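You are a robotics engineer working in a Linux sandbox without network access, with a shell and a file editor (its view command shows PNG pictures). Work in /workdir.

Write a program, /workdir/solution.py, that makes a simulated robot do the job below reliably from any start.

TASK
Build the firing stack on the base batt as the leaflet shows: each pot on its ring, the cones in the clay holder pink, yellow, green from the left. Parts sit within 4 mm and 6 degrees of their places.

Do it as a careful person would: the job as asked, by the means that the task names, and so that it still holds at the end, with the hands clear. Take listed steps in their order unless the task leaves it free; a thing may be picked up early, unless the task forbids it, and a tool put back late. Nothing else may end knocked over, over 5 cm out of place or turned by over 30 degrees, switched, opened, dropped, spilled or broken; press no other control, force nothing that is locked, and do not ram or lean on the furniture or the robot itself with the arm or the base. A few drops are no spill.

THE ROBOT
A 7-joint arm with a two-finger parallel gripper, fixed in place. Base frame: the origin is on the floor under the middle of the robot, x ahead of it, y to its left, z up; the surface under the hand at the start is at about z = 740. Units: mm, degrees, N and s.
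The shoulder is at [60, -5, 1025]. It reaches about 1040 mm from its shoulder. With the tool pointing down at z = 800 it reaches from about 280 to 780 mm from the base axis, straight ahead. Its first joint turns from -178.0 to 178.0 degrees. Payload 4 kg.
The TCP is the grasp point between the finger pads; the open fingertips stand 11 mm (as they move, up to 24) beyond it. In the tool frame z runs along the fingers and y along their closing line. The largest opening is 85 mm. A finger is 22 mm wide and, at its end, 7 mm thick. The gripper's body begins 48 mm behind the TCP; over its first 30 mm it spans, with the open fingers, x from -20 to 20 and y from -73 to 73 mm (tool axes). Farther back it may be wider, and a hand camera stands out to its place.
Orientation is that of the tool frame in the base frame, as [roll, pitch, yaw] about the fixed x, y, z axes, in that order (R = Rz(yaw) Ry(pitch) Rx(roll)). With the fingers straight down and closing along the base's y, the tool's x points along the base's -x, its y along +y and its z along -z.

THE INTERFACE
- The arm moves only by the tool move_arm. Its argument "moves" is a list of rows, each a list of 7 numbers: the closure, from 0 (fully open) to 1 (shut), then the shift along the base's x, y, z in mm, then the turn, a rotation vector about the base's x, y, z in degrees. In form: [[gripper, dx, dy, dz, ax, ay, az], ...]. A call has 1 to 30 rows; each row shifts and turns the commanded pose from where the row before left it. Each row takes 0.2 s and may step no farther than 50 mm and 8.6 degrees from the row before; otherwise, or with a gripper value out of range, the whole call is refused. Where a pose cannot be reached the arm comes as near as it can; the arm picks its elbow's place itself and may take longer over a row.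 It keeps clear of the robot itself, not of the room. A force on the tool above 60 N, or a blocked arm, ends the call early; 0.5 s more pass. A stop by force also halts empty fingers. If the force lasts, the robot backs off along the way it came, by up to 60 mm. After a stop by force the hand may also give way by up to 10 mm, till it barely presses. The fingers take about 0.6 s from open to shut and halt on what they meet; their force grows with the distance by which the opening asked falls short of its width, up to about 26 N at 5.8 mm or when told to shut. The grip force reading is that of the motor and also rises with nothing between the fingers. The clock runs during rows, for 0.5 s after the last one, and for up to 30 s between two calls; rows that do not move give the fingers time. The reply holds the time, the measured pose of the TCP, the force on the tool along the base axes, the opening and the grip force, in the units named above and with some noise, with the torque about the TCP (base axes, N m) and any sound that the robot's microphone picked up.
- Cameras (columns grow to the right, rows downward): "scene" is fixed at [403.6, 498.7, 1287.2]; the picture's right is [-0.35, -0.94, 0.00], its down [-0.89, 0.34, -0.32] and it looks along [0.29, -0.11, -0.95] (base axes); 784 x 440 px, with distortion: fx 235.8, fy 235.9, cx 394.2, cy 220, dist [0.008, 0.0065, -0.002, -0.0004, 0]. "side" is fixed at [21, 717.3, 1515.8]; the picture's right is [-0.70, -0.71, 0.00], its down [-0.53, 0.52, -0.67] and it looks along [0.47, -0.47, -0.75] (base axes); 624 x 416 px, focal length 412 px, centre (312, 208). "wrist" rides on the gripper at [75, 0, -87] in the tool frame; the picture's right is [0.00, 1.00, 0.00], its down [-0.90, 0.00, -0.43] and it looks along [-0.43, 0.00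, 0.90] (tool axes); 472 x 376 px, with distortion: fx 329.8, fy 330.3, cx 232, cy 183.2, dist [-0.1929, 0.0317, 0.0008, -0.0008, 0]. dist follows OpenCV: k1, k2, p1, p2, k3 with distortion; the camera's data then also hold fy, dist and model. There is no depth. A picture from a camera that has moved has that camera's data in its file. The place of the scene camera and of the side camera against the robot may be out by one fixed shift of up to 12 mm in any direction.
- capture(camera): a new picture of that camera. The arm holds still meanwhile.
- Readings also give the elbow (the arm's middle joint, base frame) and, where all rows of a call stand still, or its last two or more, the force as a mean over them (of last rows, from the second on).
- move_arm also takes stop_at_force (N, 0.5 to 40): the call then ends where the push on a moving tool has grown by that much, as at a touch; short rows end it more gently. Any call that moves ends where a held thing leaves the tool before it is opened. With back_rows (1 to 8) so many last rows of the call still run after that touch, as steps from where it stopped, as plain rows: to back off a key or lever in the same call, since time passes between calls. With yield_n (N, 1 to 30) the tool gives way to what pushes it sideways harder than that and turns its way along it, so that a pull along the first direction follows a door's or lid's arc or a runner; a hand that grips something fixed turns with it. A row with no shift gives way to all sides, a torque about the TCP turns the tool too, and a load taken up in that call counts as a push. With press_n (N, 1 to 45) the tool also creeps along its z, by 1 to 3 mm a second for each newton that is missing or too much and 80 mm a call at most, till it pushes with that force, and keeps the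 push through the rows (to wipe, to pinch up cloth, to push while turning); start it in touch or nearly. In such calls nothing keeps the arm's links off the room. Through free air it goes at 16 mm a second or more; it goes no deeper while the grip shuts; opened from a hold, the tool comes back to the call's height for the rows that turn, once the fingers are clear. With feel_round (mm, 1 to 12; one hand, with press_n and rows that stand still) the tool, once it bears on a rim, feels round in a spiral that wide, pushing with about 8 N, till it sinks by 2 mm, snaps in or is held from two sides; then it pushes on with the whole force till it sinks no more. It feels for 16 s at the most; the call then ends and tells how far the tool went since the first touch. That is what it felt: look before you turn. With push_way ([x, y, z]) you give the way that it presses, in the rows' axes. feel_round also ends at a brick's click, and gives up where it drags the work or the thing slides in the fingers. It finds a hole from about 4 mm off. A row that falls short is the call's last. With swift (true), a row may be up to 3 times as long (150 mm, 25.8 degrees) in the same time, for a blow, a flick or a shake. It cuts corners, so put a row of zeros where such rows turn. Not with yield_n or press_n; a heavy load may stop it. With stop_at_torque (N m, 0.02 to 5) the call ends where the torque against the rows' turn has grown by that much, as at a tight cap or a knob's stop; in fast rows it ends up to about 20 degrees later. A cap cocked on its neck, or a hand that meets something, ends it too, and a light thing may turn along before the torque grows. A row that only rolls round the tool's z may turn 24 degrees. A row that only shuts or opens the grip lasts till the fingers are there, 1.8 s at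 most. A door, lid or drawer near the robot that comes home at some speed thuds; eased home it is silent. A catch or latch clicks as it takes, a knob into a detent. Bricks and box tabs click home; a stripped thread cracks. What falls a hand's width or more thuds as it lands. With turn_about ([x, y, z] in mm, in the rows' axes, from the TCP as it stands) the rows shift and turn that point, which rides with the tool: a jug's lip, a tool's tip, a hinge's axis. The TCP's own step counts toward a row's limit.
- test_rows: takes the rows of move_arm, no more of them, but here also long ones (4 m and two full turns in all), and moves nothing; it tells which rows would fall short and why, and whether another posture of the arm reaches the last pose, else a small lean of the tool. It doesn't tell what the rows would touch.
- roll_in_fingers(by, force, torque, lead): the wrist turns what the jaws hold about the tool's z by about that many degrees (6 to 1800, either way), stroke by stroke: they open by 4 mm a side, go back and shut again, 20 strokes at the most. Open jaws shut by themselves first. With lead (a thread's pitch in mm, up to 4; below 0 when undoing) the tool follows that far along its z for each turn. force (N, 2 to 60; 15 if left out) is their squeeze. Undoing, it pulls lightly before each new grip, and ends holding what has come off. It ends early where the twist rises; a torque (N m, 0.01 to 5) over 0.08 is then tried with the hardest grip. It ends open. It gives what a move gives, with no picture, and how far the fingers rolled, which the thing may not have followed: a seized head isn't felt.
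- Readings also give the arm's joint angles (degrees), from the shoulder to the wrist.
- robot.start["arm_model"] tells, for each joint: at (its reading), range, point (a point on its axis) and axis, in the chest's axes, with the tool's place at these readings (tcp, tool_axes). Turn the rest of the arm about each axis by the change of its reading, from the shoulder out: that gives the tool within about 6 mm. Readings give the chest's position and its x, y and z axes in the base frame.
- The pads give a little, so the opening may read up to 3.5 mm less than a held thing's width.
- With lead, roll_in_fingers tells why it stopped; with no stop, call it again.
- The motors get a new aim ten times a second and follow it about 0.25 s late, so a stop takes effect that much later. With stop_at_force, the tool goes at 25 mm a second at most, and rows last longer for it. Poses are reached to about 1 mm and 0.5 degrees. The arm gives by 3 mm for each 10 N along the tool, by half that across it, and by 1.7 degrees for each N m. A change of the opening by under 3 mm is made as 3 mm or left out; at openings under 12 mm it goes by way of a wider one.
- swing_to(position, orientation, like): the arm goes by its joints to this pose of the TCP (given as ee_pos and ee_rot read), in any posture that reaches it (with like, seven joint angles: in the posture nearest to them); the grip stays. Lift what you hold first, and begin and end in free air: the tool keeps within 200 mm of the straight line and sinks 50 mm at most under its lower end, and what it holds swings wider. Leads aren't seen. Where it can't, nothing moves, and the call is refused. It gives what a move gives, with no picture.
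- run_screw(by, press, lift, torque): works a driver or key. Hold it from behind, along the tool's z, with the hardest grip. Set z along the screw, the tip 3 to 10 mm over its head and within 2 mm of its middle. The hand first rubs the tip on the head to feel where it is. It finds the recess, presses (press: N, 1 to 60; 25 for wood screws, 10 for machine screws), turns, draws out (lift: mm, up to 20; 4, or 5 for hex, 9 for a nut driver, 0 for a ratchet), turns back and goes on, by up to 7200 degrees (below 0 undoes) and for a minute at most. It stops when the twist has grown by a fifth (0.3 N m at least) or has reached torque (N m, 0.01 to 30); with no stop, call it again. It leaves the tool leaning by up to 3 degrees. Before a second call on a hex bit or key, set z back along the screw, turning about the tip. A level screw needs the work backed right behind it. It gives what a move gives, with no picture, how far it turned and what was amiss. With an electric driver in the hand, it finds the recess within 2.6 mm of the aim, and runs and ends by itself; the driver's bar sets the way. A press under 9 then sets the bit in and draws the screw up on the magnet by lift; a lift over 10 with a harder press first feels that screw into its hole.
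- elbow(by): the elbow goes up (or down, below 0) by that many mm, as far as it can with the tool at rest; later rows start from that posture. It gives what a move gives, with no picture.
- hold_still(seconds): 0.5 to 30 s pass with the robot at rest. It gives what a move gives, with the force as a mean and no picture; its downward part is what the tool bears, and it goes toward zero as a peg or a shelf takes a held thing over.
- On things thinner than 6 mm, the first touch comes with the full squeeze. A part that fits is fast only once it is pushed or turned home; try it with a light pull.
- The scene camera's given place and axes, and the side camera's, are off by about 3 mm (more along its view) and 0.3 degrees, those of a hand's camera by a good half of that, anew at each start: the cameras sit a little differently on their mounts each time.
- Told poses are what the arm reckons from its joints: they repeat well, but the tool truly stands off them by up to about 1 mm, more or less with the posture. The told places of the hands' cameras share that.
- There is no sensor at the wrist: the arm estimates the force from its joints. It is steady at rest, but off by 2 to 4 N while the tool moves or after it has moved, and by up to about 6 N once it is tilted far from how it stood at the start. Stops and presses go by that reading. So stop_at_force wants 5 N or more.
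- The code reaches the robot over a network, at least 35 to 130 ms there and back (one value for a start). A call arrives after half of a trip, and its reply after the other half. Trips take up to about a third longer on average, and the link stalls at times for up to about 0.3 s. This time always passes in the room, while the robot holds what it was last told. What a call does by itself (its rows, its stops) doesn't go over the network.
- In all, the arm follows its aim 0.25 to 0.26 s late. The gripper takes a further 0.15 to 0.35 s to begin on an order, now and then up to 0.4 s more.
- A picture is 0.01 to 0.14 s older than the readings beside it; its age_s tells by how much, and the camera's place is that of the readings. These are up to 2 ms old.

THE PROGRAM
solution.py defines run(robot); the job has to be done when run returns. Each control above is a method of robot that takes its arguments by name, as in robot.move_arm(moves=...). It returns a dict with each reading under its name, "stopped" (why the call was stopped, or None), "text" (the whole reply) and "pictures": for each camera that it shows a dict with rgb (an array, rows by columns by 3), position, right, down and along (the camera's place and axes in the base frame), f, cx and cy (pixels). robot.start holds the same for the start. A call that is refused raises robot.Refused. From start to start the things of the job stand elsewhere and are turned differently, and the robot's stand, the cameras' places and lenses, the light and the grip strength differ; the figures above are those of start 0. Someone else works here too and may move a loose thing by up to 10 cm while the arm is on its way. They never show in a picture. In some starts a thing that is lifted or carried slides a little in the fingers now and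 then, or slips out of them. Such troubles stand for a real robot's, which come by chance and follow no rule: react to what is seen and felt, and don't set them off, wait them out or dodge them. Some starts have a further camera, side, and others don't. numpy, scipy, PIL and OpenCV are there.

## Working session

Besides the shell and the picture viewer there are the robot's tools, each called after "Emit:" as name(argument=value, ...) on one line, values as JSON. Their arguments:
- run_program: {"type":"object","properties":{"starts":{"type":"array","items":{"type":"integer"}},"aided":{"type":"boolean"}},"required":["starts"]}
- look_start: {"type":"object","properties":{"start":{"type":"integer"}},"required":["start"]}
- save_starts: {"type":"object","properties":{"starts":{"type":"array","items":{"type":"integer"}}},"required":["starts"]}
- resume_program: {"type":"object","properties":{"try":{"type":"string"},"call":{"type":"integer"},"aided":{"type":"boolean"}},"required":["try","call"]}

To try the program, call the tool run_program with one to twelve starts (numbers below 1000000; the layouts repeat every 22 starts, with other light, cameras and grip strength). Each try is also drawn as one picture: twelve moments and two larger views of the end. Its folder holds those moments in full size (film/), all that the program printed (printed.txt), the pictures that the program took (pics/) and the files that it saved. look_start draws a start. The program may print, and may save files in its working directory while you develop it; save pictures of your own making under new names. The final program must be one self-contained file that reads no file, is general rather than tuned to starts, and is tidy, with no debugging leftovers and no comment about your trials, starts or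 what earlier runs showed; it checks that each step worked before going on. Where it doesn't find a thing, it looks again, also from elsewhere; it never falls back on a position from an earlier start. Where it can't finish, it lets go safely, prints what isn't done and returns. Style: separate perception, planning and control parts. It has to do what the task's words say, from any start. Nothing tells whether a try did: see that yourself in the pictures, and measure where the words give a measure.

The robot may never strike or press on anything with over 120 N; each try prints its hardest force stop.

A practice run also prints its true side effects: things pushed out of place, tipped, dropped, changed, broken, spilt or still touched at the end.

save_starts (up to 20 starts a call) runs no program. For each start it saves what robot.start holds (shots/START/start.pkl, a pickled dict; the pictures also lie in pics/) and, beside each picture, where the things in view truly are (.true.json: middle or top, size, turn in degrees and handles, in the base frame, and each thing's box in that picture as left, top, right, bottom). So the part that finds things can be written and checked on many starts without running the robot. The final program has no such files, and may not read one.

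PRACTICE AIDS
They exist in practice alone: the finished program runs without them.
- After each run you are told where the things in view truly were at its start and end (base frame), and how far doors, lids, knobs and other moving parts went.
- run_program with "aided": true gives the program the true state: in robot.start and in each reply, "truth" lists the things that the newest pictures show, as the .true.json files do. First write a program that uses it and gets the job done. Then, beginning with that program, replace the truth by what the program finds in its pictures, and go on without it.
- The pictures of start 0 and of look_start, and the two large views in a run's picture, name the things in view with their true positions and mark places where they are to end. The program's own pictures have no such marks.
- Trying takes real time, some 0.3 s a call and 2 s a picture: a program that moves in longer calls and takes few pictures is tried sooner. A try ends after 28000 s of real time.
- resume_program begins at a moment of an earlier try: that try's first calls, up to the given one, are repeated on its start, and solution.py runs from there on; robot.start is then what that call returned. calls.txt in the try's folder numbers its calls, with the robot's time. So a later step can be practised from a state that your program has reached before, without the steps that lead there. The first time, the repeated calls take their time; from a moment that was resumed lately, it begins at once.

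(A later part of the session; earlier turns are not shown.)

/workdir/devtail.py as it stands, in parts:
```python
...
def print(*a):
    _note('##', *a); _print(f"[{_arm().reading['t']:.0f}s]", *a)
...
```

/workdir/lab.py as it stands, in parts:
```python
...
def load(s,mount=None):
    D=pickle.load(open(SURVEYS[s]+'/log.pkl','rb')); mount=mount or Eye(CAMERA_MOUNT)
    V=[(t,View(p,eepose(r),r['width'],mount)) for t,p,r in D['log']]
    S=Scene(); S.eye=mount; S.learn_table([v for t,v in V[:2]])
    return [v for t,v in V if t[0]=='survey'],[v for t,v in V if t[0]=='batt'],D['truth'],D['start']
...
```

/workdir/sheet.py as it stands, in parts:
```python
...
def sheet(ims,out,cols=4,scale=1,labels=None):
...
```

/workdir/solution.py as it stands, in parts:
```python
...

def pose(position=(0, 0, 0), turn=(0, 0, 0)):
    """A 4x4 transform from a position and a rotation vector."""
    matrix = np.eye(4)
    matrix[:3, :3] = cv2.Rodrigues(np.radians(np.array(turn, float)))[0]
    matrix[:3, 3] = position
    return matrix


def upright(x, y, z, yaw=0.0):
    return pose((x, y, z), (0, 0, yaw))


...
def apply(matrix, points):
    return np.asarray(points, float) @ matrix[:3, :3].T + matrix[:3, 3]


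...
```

```bash
cd /workdir && cat > endpics.py <<'E'
import sys,importlib,glob,json,cv2,numpy as np
from solution import *
D=importlib.import_module(sys.argv[1]).D; run_no=sys.argv[1][3:]
def pics(s):
    out=[]
    for f in sorted(glob.glob(f'runs/{run_no}_start{s}/pics/*_wrist.json'),key=lambda f:int(f.split('/')[-1].split('_')[0])):
        out.append((json.load(open(f)),f[:-4]+'png'))
    return out
def proj(j,P):
    R=np.array([j['right'],j['down'],j['along']]); Q=(np.atleast_2d(P)-j['position'])@R.T
    K=np.array([[j['f'],0,j['cx']],[0,j['fy'],j['cy']],[0,0,1]]); return cv2.projectPoints(Q,np.zeros(3),np.zeros(3),K,np.array(j['dist'],float))[0][:,0]
def crop(j,f,B,pts,size=(330,250)):
    im=cv2.imread(f); px=proj(j,apply(B,pts)); c=(px.min(0)+px.max(0))/2; w=max(np.ptp(px[:,0]),np.ptp(px[:,1])*size[0]/size[1])*1.05
    d=px[1]-px[0]; M=cv2.getRotationMatrix2D(tuple(map(float,c)),0,size[0]/w); M[:,2]+=np.array(size)/2-c
    return cv2.warpAffine(im,M,size,flags=cv2.INTER_CUBIC)
tiles=[]
for s,d in D.items():
    b=d[0]; B=upright(b[0],b[1],740,b[2]); P=pics(s); insp=[]
    for i in range(len(P)-1):
        ok=[]
        for k in(0,1):
            j=P[i+k][0]; ref=P[-2:]; ok.append(min(np.linalg.norm(np.array(j['along'])-r[0]['along'])+np.linalg.norm(np.array(j['right'])-r[0]['right'])+np.linalg.norm((np.array(j['position'])-r[0]['position'])[:2])/100 for r in ref)<.6)
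        if all(ok) and np.linalg.norm(np.array(P[i][0]['position'])-P[i+1][0]['position'])>100: insp.append(i)
    # cones: just before the lower shelf; pots: just before the top shelf
    a,c=insp[0],insp[-2]
    t=[crop(*P[a],B,[(-70,-80,16),(70,-80,16),(-70,-20,70),(70,-20,70)],(260,250))]+[crop(*P[c+k],B,[(x,y,z) for x in(-100,100) for y in(-15,65) for z in (102,140)]) for k in(0,1)]
    o=proj(P[a][0],apply(B,[(-70,-49,16),(70,-49,16)])); 
    row=np.hstack(t); cv2.putText(row,f'{s} (left end is {"left" if o[0,0]<o[1,0] else "right"}/{"up" if o[0,1]<o[1,1] else "down"})',(3,14),0,.5,(0,0,255),2); tiles.append(row)
for n in range(0,len(tiles),6):
    T=tiles[n:n+6]; T+=[np.zeros_like(T[0])]*(len(T)%2)
    cv2.imwrite(f'v/end{n//6}.png',np.vstack([np.hstack(T[i:i+2]) for i in range(0,len(T),2)]))
E
python3 endpics.py end049
```

```text
(no output)
```

View /workdir/v/end0.png

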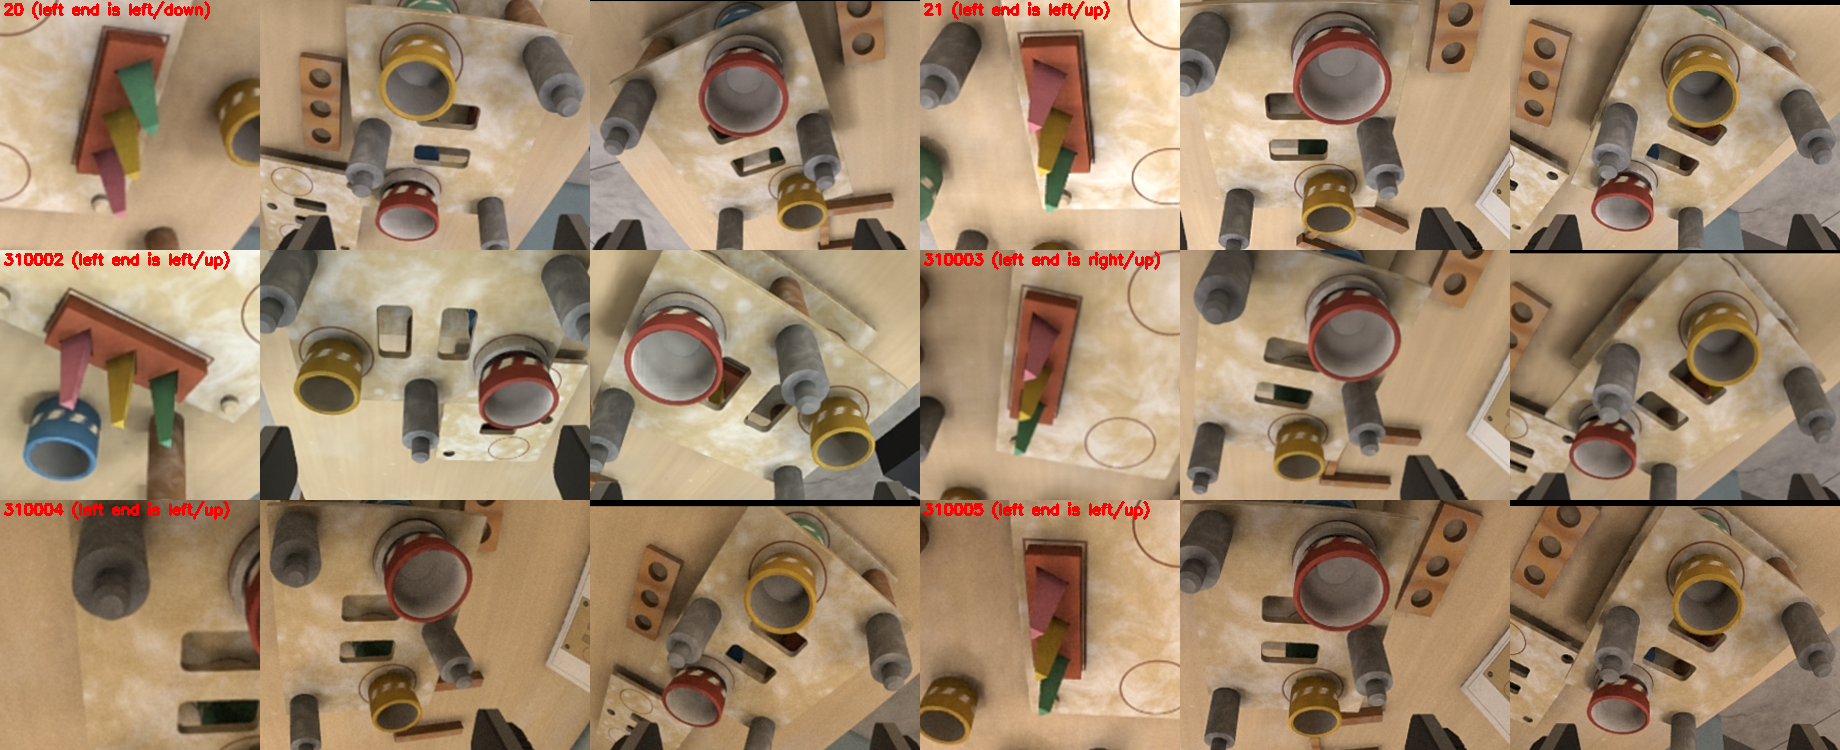

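View /workdir/v/end1.png

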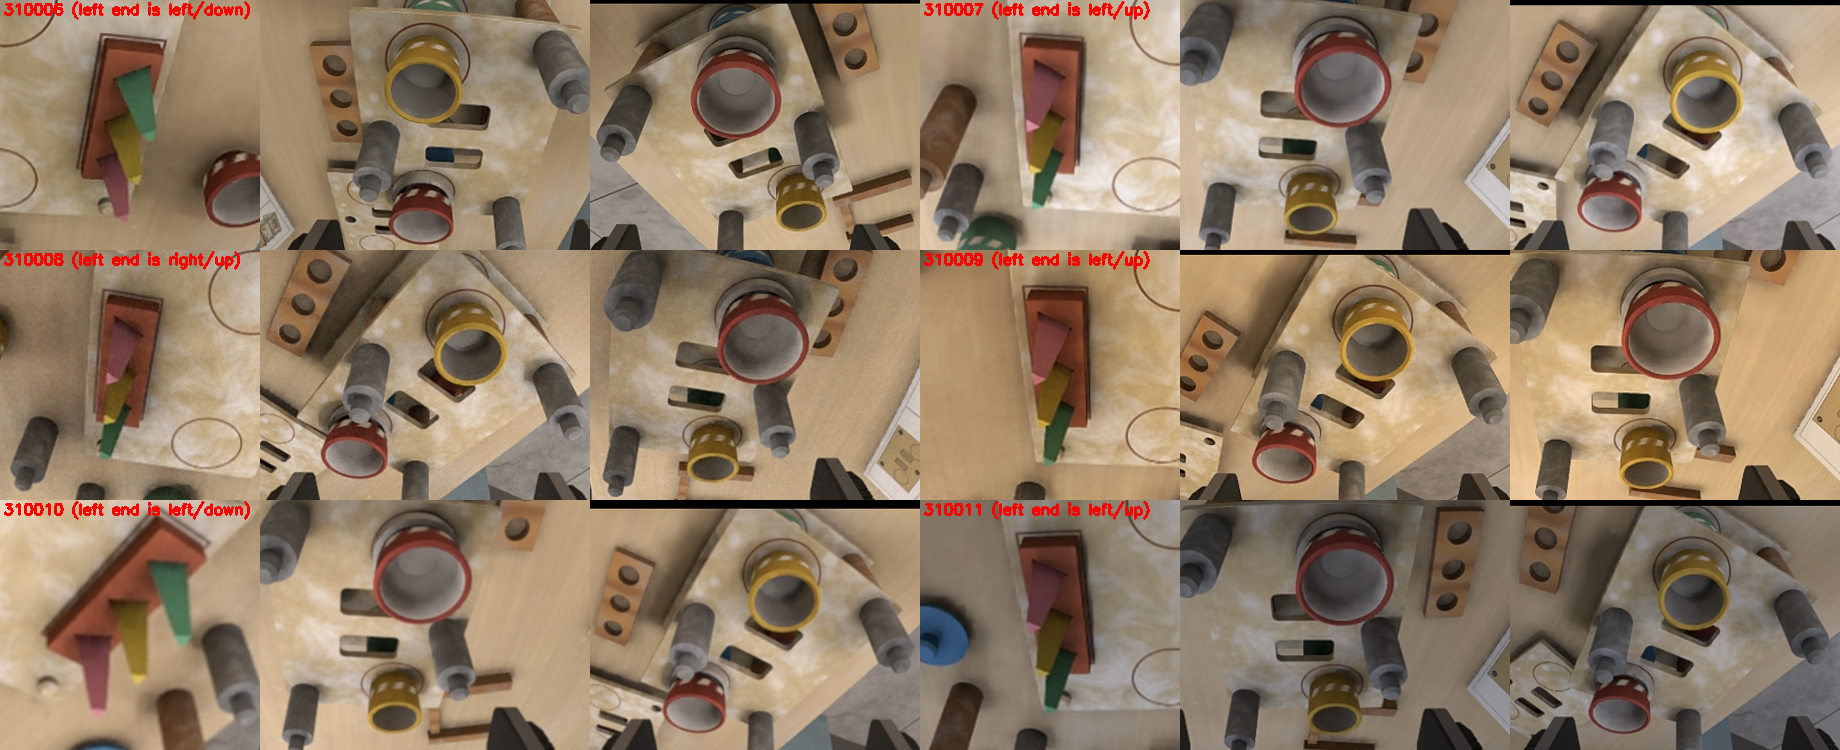

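```bash
cd /workdir && python3 - <<'E'
import cv2,numpy as np,glob,json
def big(f,box,k):
    im=cv2.imread(f)[box[1]:box[3],box[0]:box[2]]; return cv2.resize(im,None,fx=k,fy=k,interpolation=cv2.INTER_CUBIC)
for s in (20,21,310008,310010): print(s,[cv2.imread(f).shape for f in sorted(glob.glob(f'runs/049_start{s}/film/*'))[:1]], sorted(f.split('/')[-1] for f in glob.glob(f'runs/049_start{s}/pics/000*png')))
E
sed -n 1,400p runs/049_start310008/calls.txt | awk '{printf "%s:%s:%s ", $1,$2,substr($4,1,1)}' | cut -c1-2200; echo; ls runs/049_start310008/pics | grep png | sed 's/_wrist.png//' | tr '\n' ' '; cat sheet.py
```

```text
20 [(400, 640, 3)] ['000_scene.png', '000_side.png', '000_wrist.png']
21 [(400, 640, 3)] ['000_scene.png', '000_side.png', '000_wrist.png']
310008 [(400, 640, 3)] ['000_scene.png', '000_side.png', '000_wrist.png']
310010 [(400, 640, 3)] ['000_scene.png', '000_side.png', '000_wrist.png']
1:0.1:c 2:1.9:m 3:1.9:c 4:4.1:m 5:4.2:c 6:6.4:m 7:6.4:c 8:8.6:m 9:8.7:c 10:14.3:m 11:14.3:c 12:16.6:m 13:16.6:c 14:18.8:m 15:18.9:c 16:21.1:m 17:21.1:c 18:23.3:m 19:23.4:c 20:29.0:m 21:29.0:c 22:36.4:m 23:36.4:c 24:40.0:m 25:40.1:c 26:43.7:m 27:43.7:c 28:60.9:m 29:61.0:c 30:64.8:m 31:64.9:c 32:66.6:m 33:66.7:c 34:68.3:m 35:71.3:m 36:71.3:c 37:73.0:m 38:73.0:c 39:75.2:m 40:75.3:c 41:76.5:m 42:78.3:m 43:78.3:c 44:80.9:m 45:80.9:c 46:84.8:m 47:84.8:c 48:86.0:m 49:86.1:c 50:87.7:m 51:90.5:m 52:90.6:c 53:92.4:m 54:92.4:c 55:95.7:m 56:95.7:c 57:97.2:m 58:98.9:m 59:99.0:c 60:100.1:m 61:102.4:m 62:102.5:c 63:106.3:m 64:106.3:c 65:107.8:m 66:107.8:c 67:109.4:m 68:113.3:m 69:113.3:c 70:115.0:m 71:115.0:c 72:118.3:m 73:118.3:c 74:119.6:m 75:121.3:m 76:121.4:c 77:122.5:m 78:124.9:m 79:124.9:c 80:128.8:m 81:128.8:c 82:130.6:m 83:130.7:c 84:132.3:m 85:136.2:m 86:136.2:c 87:138.1:m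 88:138.2:c 89:141.5:m 90:141.5:c 91:142.8:m 92:144.6:m 93:144.6:c 94:145.6:m 95:147.7:m 96:147.8:c 97:152.8:m 98:152.8:c 99:157.2:m 100:157.2:c 101:160.4:m 102:161.2:m 103:162.9:m 104:163.7:m 105:166.5:m 106:166.5:c 107:169.5:m 108:169.6:c 109:172.6:m 110:172.6:c 111:182.1:m 112:182.2:c 113:186.3:m 114:186.4:c 115:189.5:m 116:189.6:c 117:194.6:m 118:194.6:c 119:198.4:m 120:198.5:c 121:202.4:m 122:202.4:c 123:204.4:m 124:204.4:c 125:206.1:m 126:210.2:m 127:210.2:c 128:211.9:m 129:212.0:c 130:214.3:m 131:214.3:c 132:215.7:m 133:217.4:m 134:217.5:c 135:218.7:m 136:220.8:m 137:220.9:c 138:224.7:m 139:224.8:c 140:226.5:m 141:226.5:c 142:228.2:m 143:230.4:m 144:230.4:c 145:232.3:m 146:232.3:c 147:234.6:m 148:234.6:c 149:235.9:m 150:237.7:m 151:237.8:c 152:241.8:m 153:241.8:c 154:245.7:m 155:245.7:c 156:247.1:m 157:247.2:c 158:248.8:m 159:251.4:m 160:251.5:c 161:253.5:m 162:253.5:c 163:256.7:m 164:256.8:c 165:258.1:m 166:259.9:m 167:259.9:c 168:261.1:m 169:263.7:m 170:263.7:c 171:267.6:m 172:267.6:c 173:269.4:m 174:269.4:c 175:271.1:m 176:275.1:m 177:275.2:c 178:277.1:m 179:277.1:c 180:280.1:m 181:280.2:c 182:281.3:m 183:283.0:m 184:283.1:c 185:284.6:m 186:286.5:m 187:286.6:c 188:290.4:m 189:290.5:c 190:292.2:m 191:292.2:c 192:293.9:m 193:297.3:m 194:297.4:c 195:299.1:m 196:299.1:c 197:302.2:m 198:302.3:c 

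000_scene.png 000_side.png 000 001 003 005 008 010 013 015 017 020 022 025 028 030 033 036 038 041 044 047 049 053 055 058 060 064 066 069 072 076 078 080 084 086 089 092 096 098 100 104 106 109 112 115 118 120 127 129 132 135 137 139 142 144 146 148 152 154 156 160 163 165 167 171 173 175 178 180 183 185 188 190 192 196 199 201 203 207 209 211 214 217 220 222 225 227 229 232 236 238 240 243 246 248 250 253 256 258 261 263 265 268 270 272 276 279 281 283 285 287 291 293 295 298 301 303 306 309 311 313 316 319 321 324 327 329 331 334 336 339 341 344 346 348 351 354 357 359 362 364 366 369 372 374 376 380 382 384 387 390 392 395 397 399 402 404 406 409 412 415 import cv2,numpy as np,pickle,sys
def sheet(ims,out,cols=4,scale=1,labels=None):
    ims=[cv2.resize(np.ascontiguousarray(i),None,fx=scale,fy=scale,interpolation=cv2.INTER_CUBIC if scale>1 else cv2.INTER_AREA) for i in ims]
    h=max(i.shape[0] for i in ims); w=max(i.shape[1] for i in ims)
    ims=[cv2.copyMakeBorder(i,0,h-i.shape[0],0,w-i.shape[1],0) for i in ims]
    if labels:
        for i,l in zip(ims,labels): cv2.putText(i,str(l),(4,16),0,.5,(0,0,0),3); cv2.putText(i,str(l),(4,16),0,.5,(255,255,255),1)
    while len(ims)%cols: ims.append(np.zeros_like(ims[0]))
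    cv2.imwrite(out,np.vstack([np.hstack(ims[i:i+cols]) for i in range(0,len(ims),cols)])[:,:,::-1])
```

```bash
cd /workdir && python3 - <<'E'
import cv2,numpy as np,glob,json
from sheet import sheet
def W(s): return sorted(glob.glob(f'runs/049_start{s}/pics/*_wrist.png'),key=lambda f:int(f.split('/')[-1].split('_')[0]))
def T(s): return [0.]+[float(l.split()[1]) for l in open(f'runs/049_start{s}/calls.txt') if 'capture' in l]
rd=lambda f: cv2.imread(f)[:,:,::-1]
w,t=W(310008),T(310008); print(len(w),len(t))
idx=[i for i in range(len(t)) if 150<t[i]<206][:11]
ims=[rd(w[i]) for i in idx]; lab=[f'310008 {t[i]}' for i in idx]
w,t=W(310004),T(310004); i=min(range(len(t)),key=lambda i:abs(t[i]-158)); ims.append(rd(w[i])); lab.append(f'310004 {t[i]}')
sheet(ims,'v/a.png',4,1,lab)
w,t=W(310010),T(310010); idx=[i for i in range(len(t)) if 290<t[i]<440][:40]
sheet([rd(w[i]) for i in idx],'v/b.png',8,.5,[t[i] for i in idx])
E
```

```text
160 160
```

View /workdir/v/a.png

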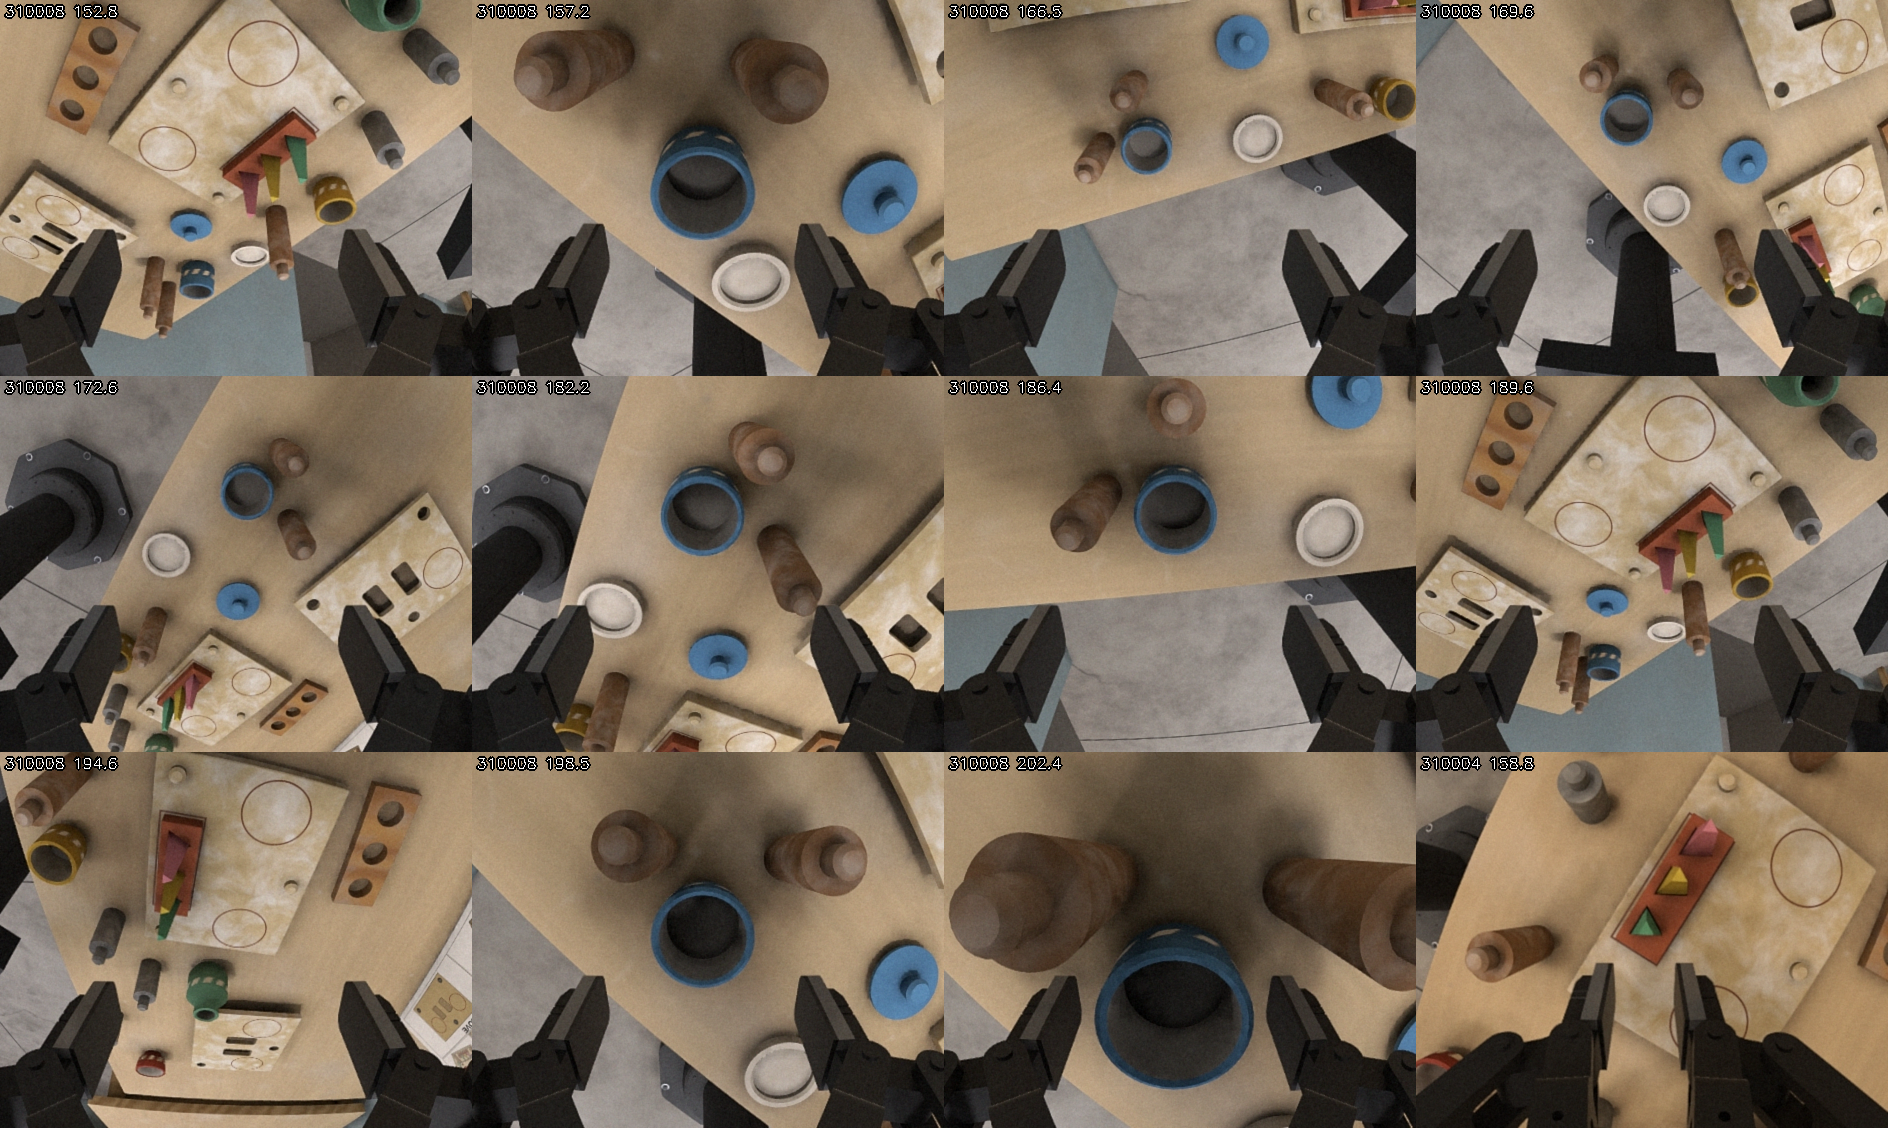

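View /workdir/v/b.png

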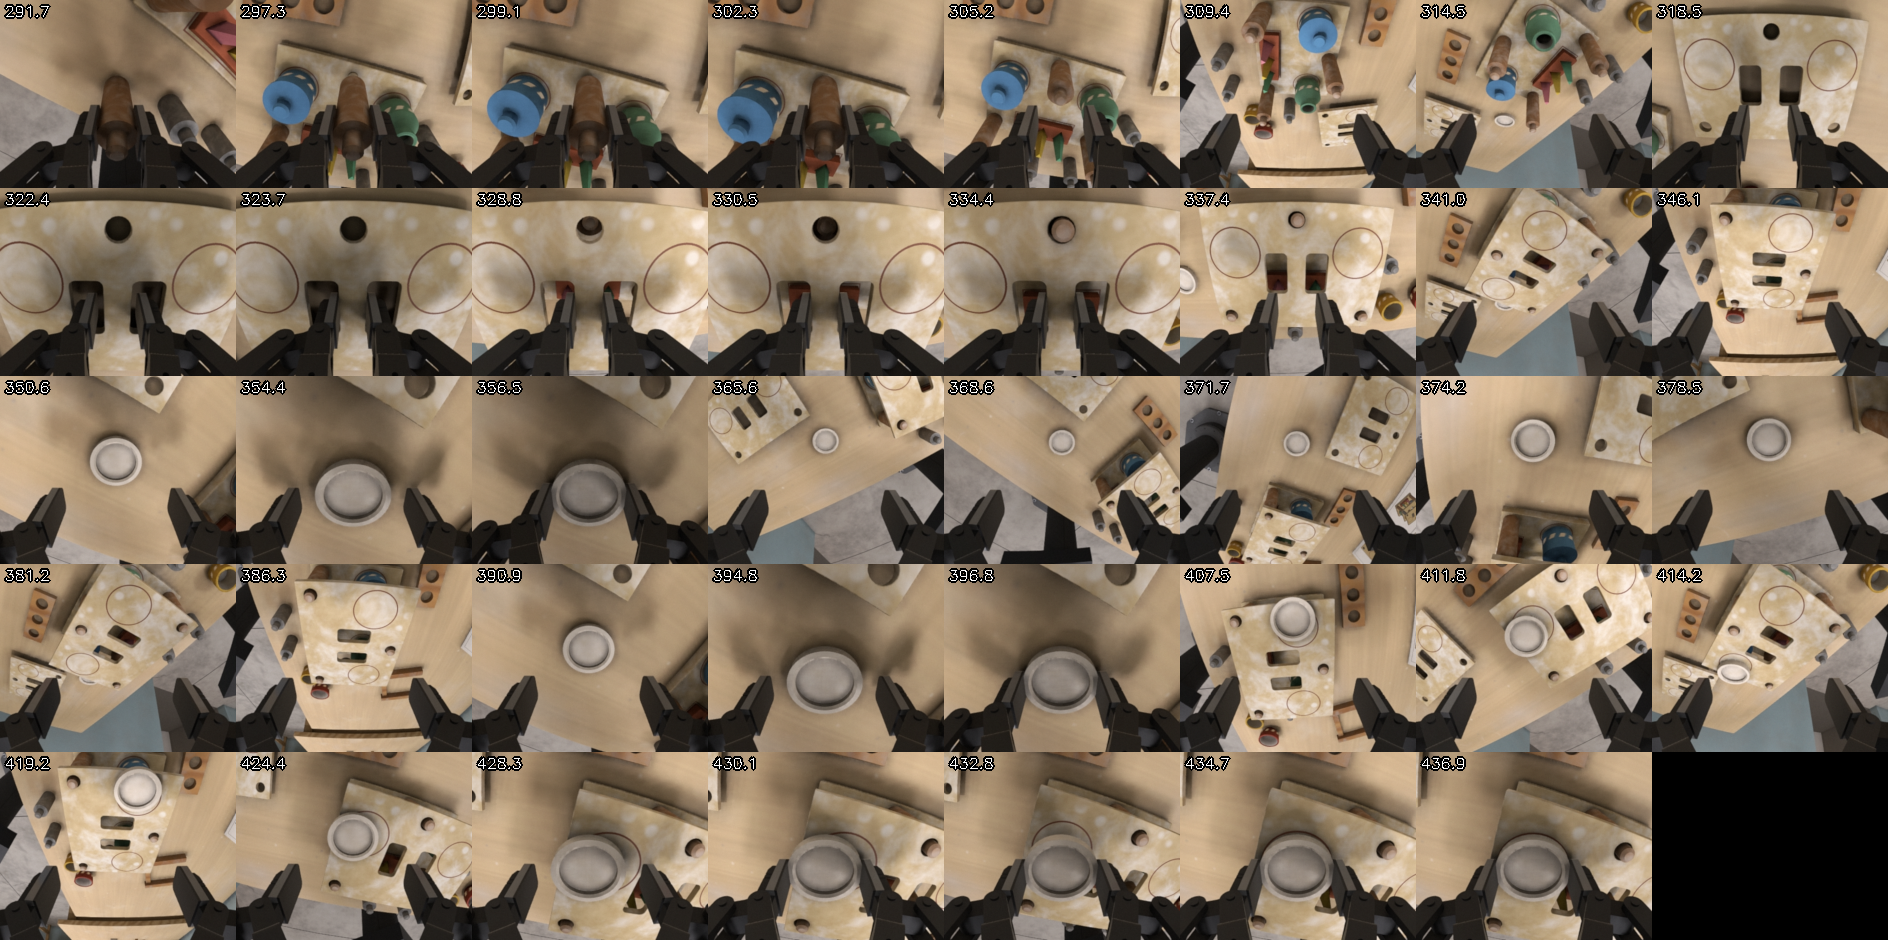

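```bash
cd /workdir && cp solution.py solution_049.py && python3 - <<'E'
import cv2,numpy as np,glob,json
from sheet import sheet
rd=lambda f: cv2.imread(f)[:,:,::-1]
ims=[];lab=[]
for s in (20,21,310003):
    for f in (f'runs/049_start{s}/film/00_0s.png',f'runs/049_start{s}/pics/000_scene.png',f'runs/049_start{s}/pics/000_side.png'):
        im=rd(f); ims.append(cv2.resize(im,(620,int(620*im.shape[0]/im.shape[1])))); lab.append(s)
sheet(ims,'v/a.png',3,1,lab)
E
```

```text
(no output)
```

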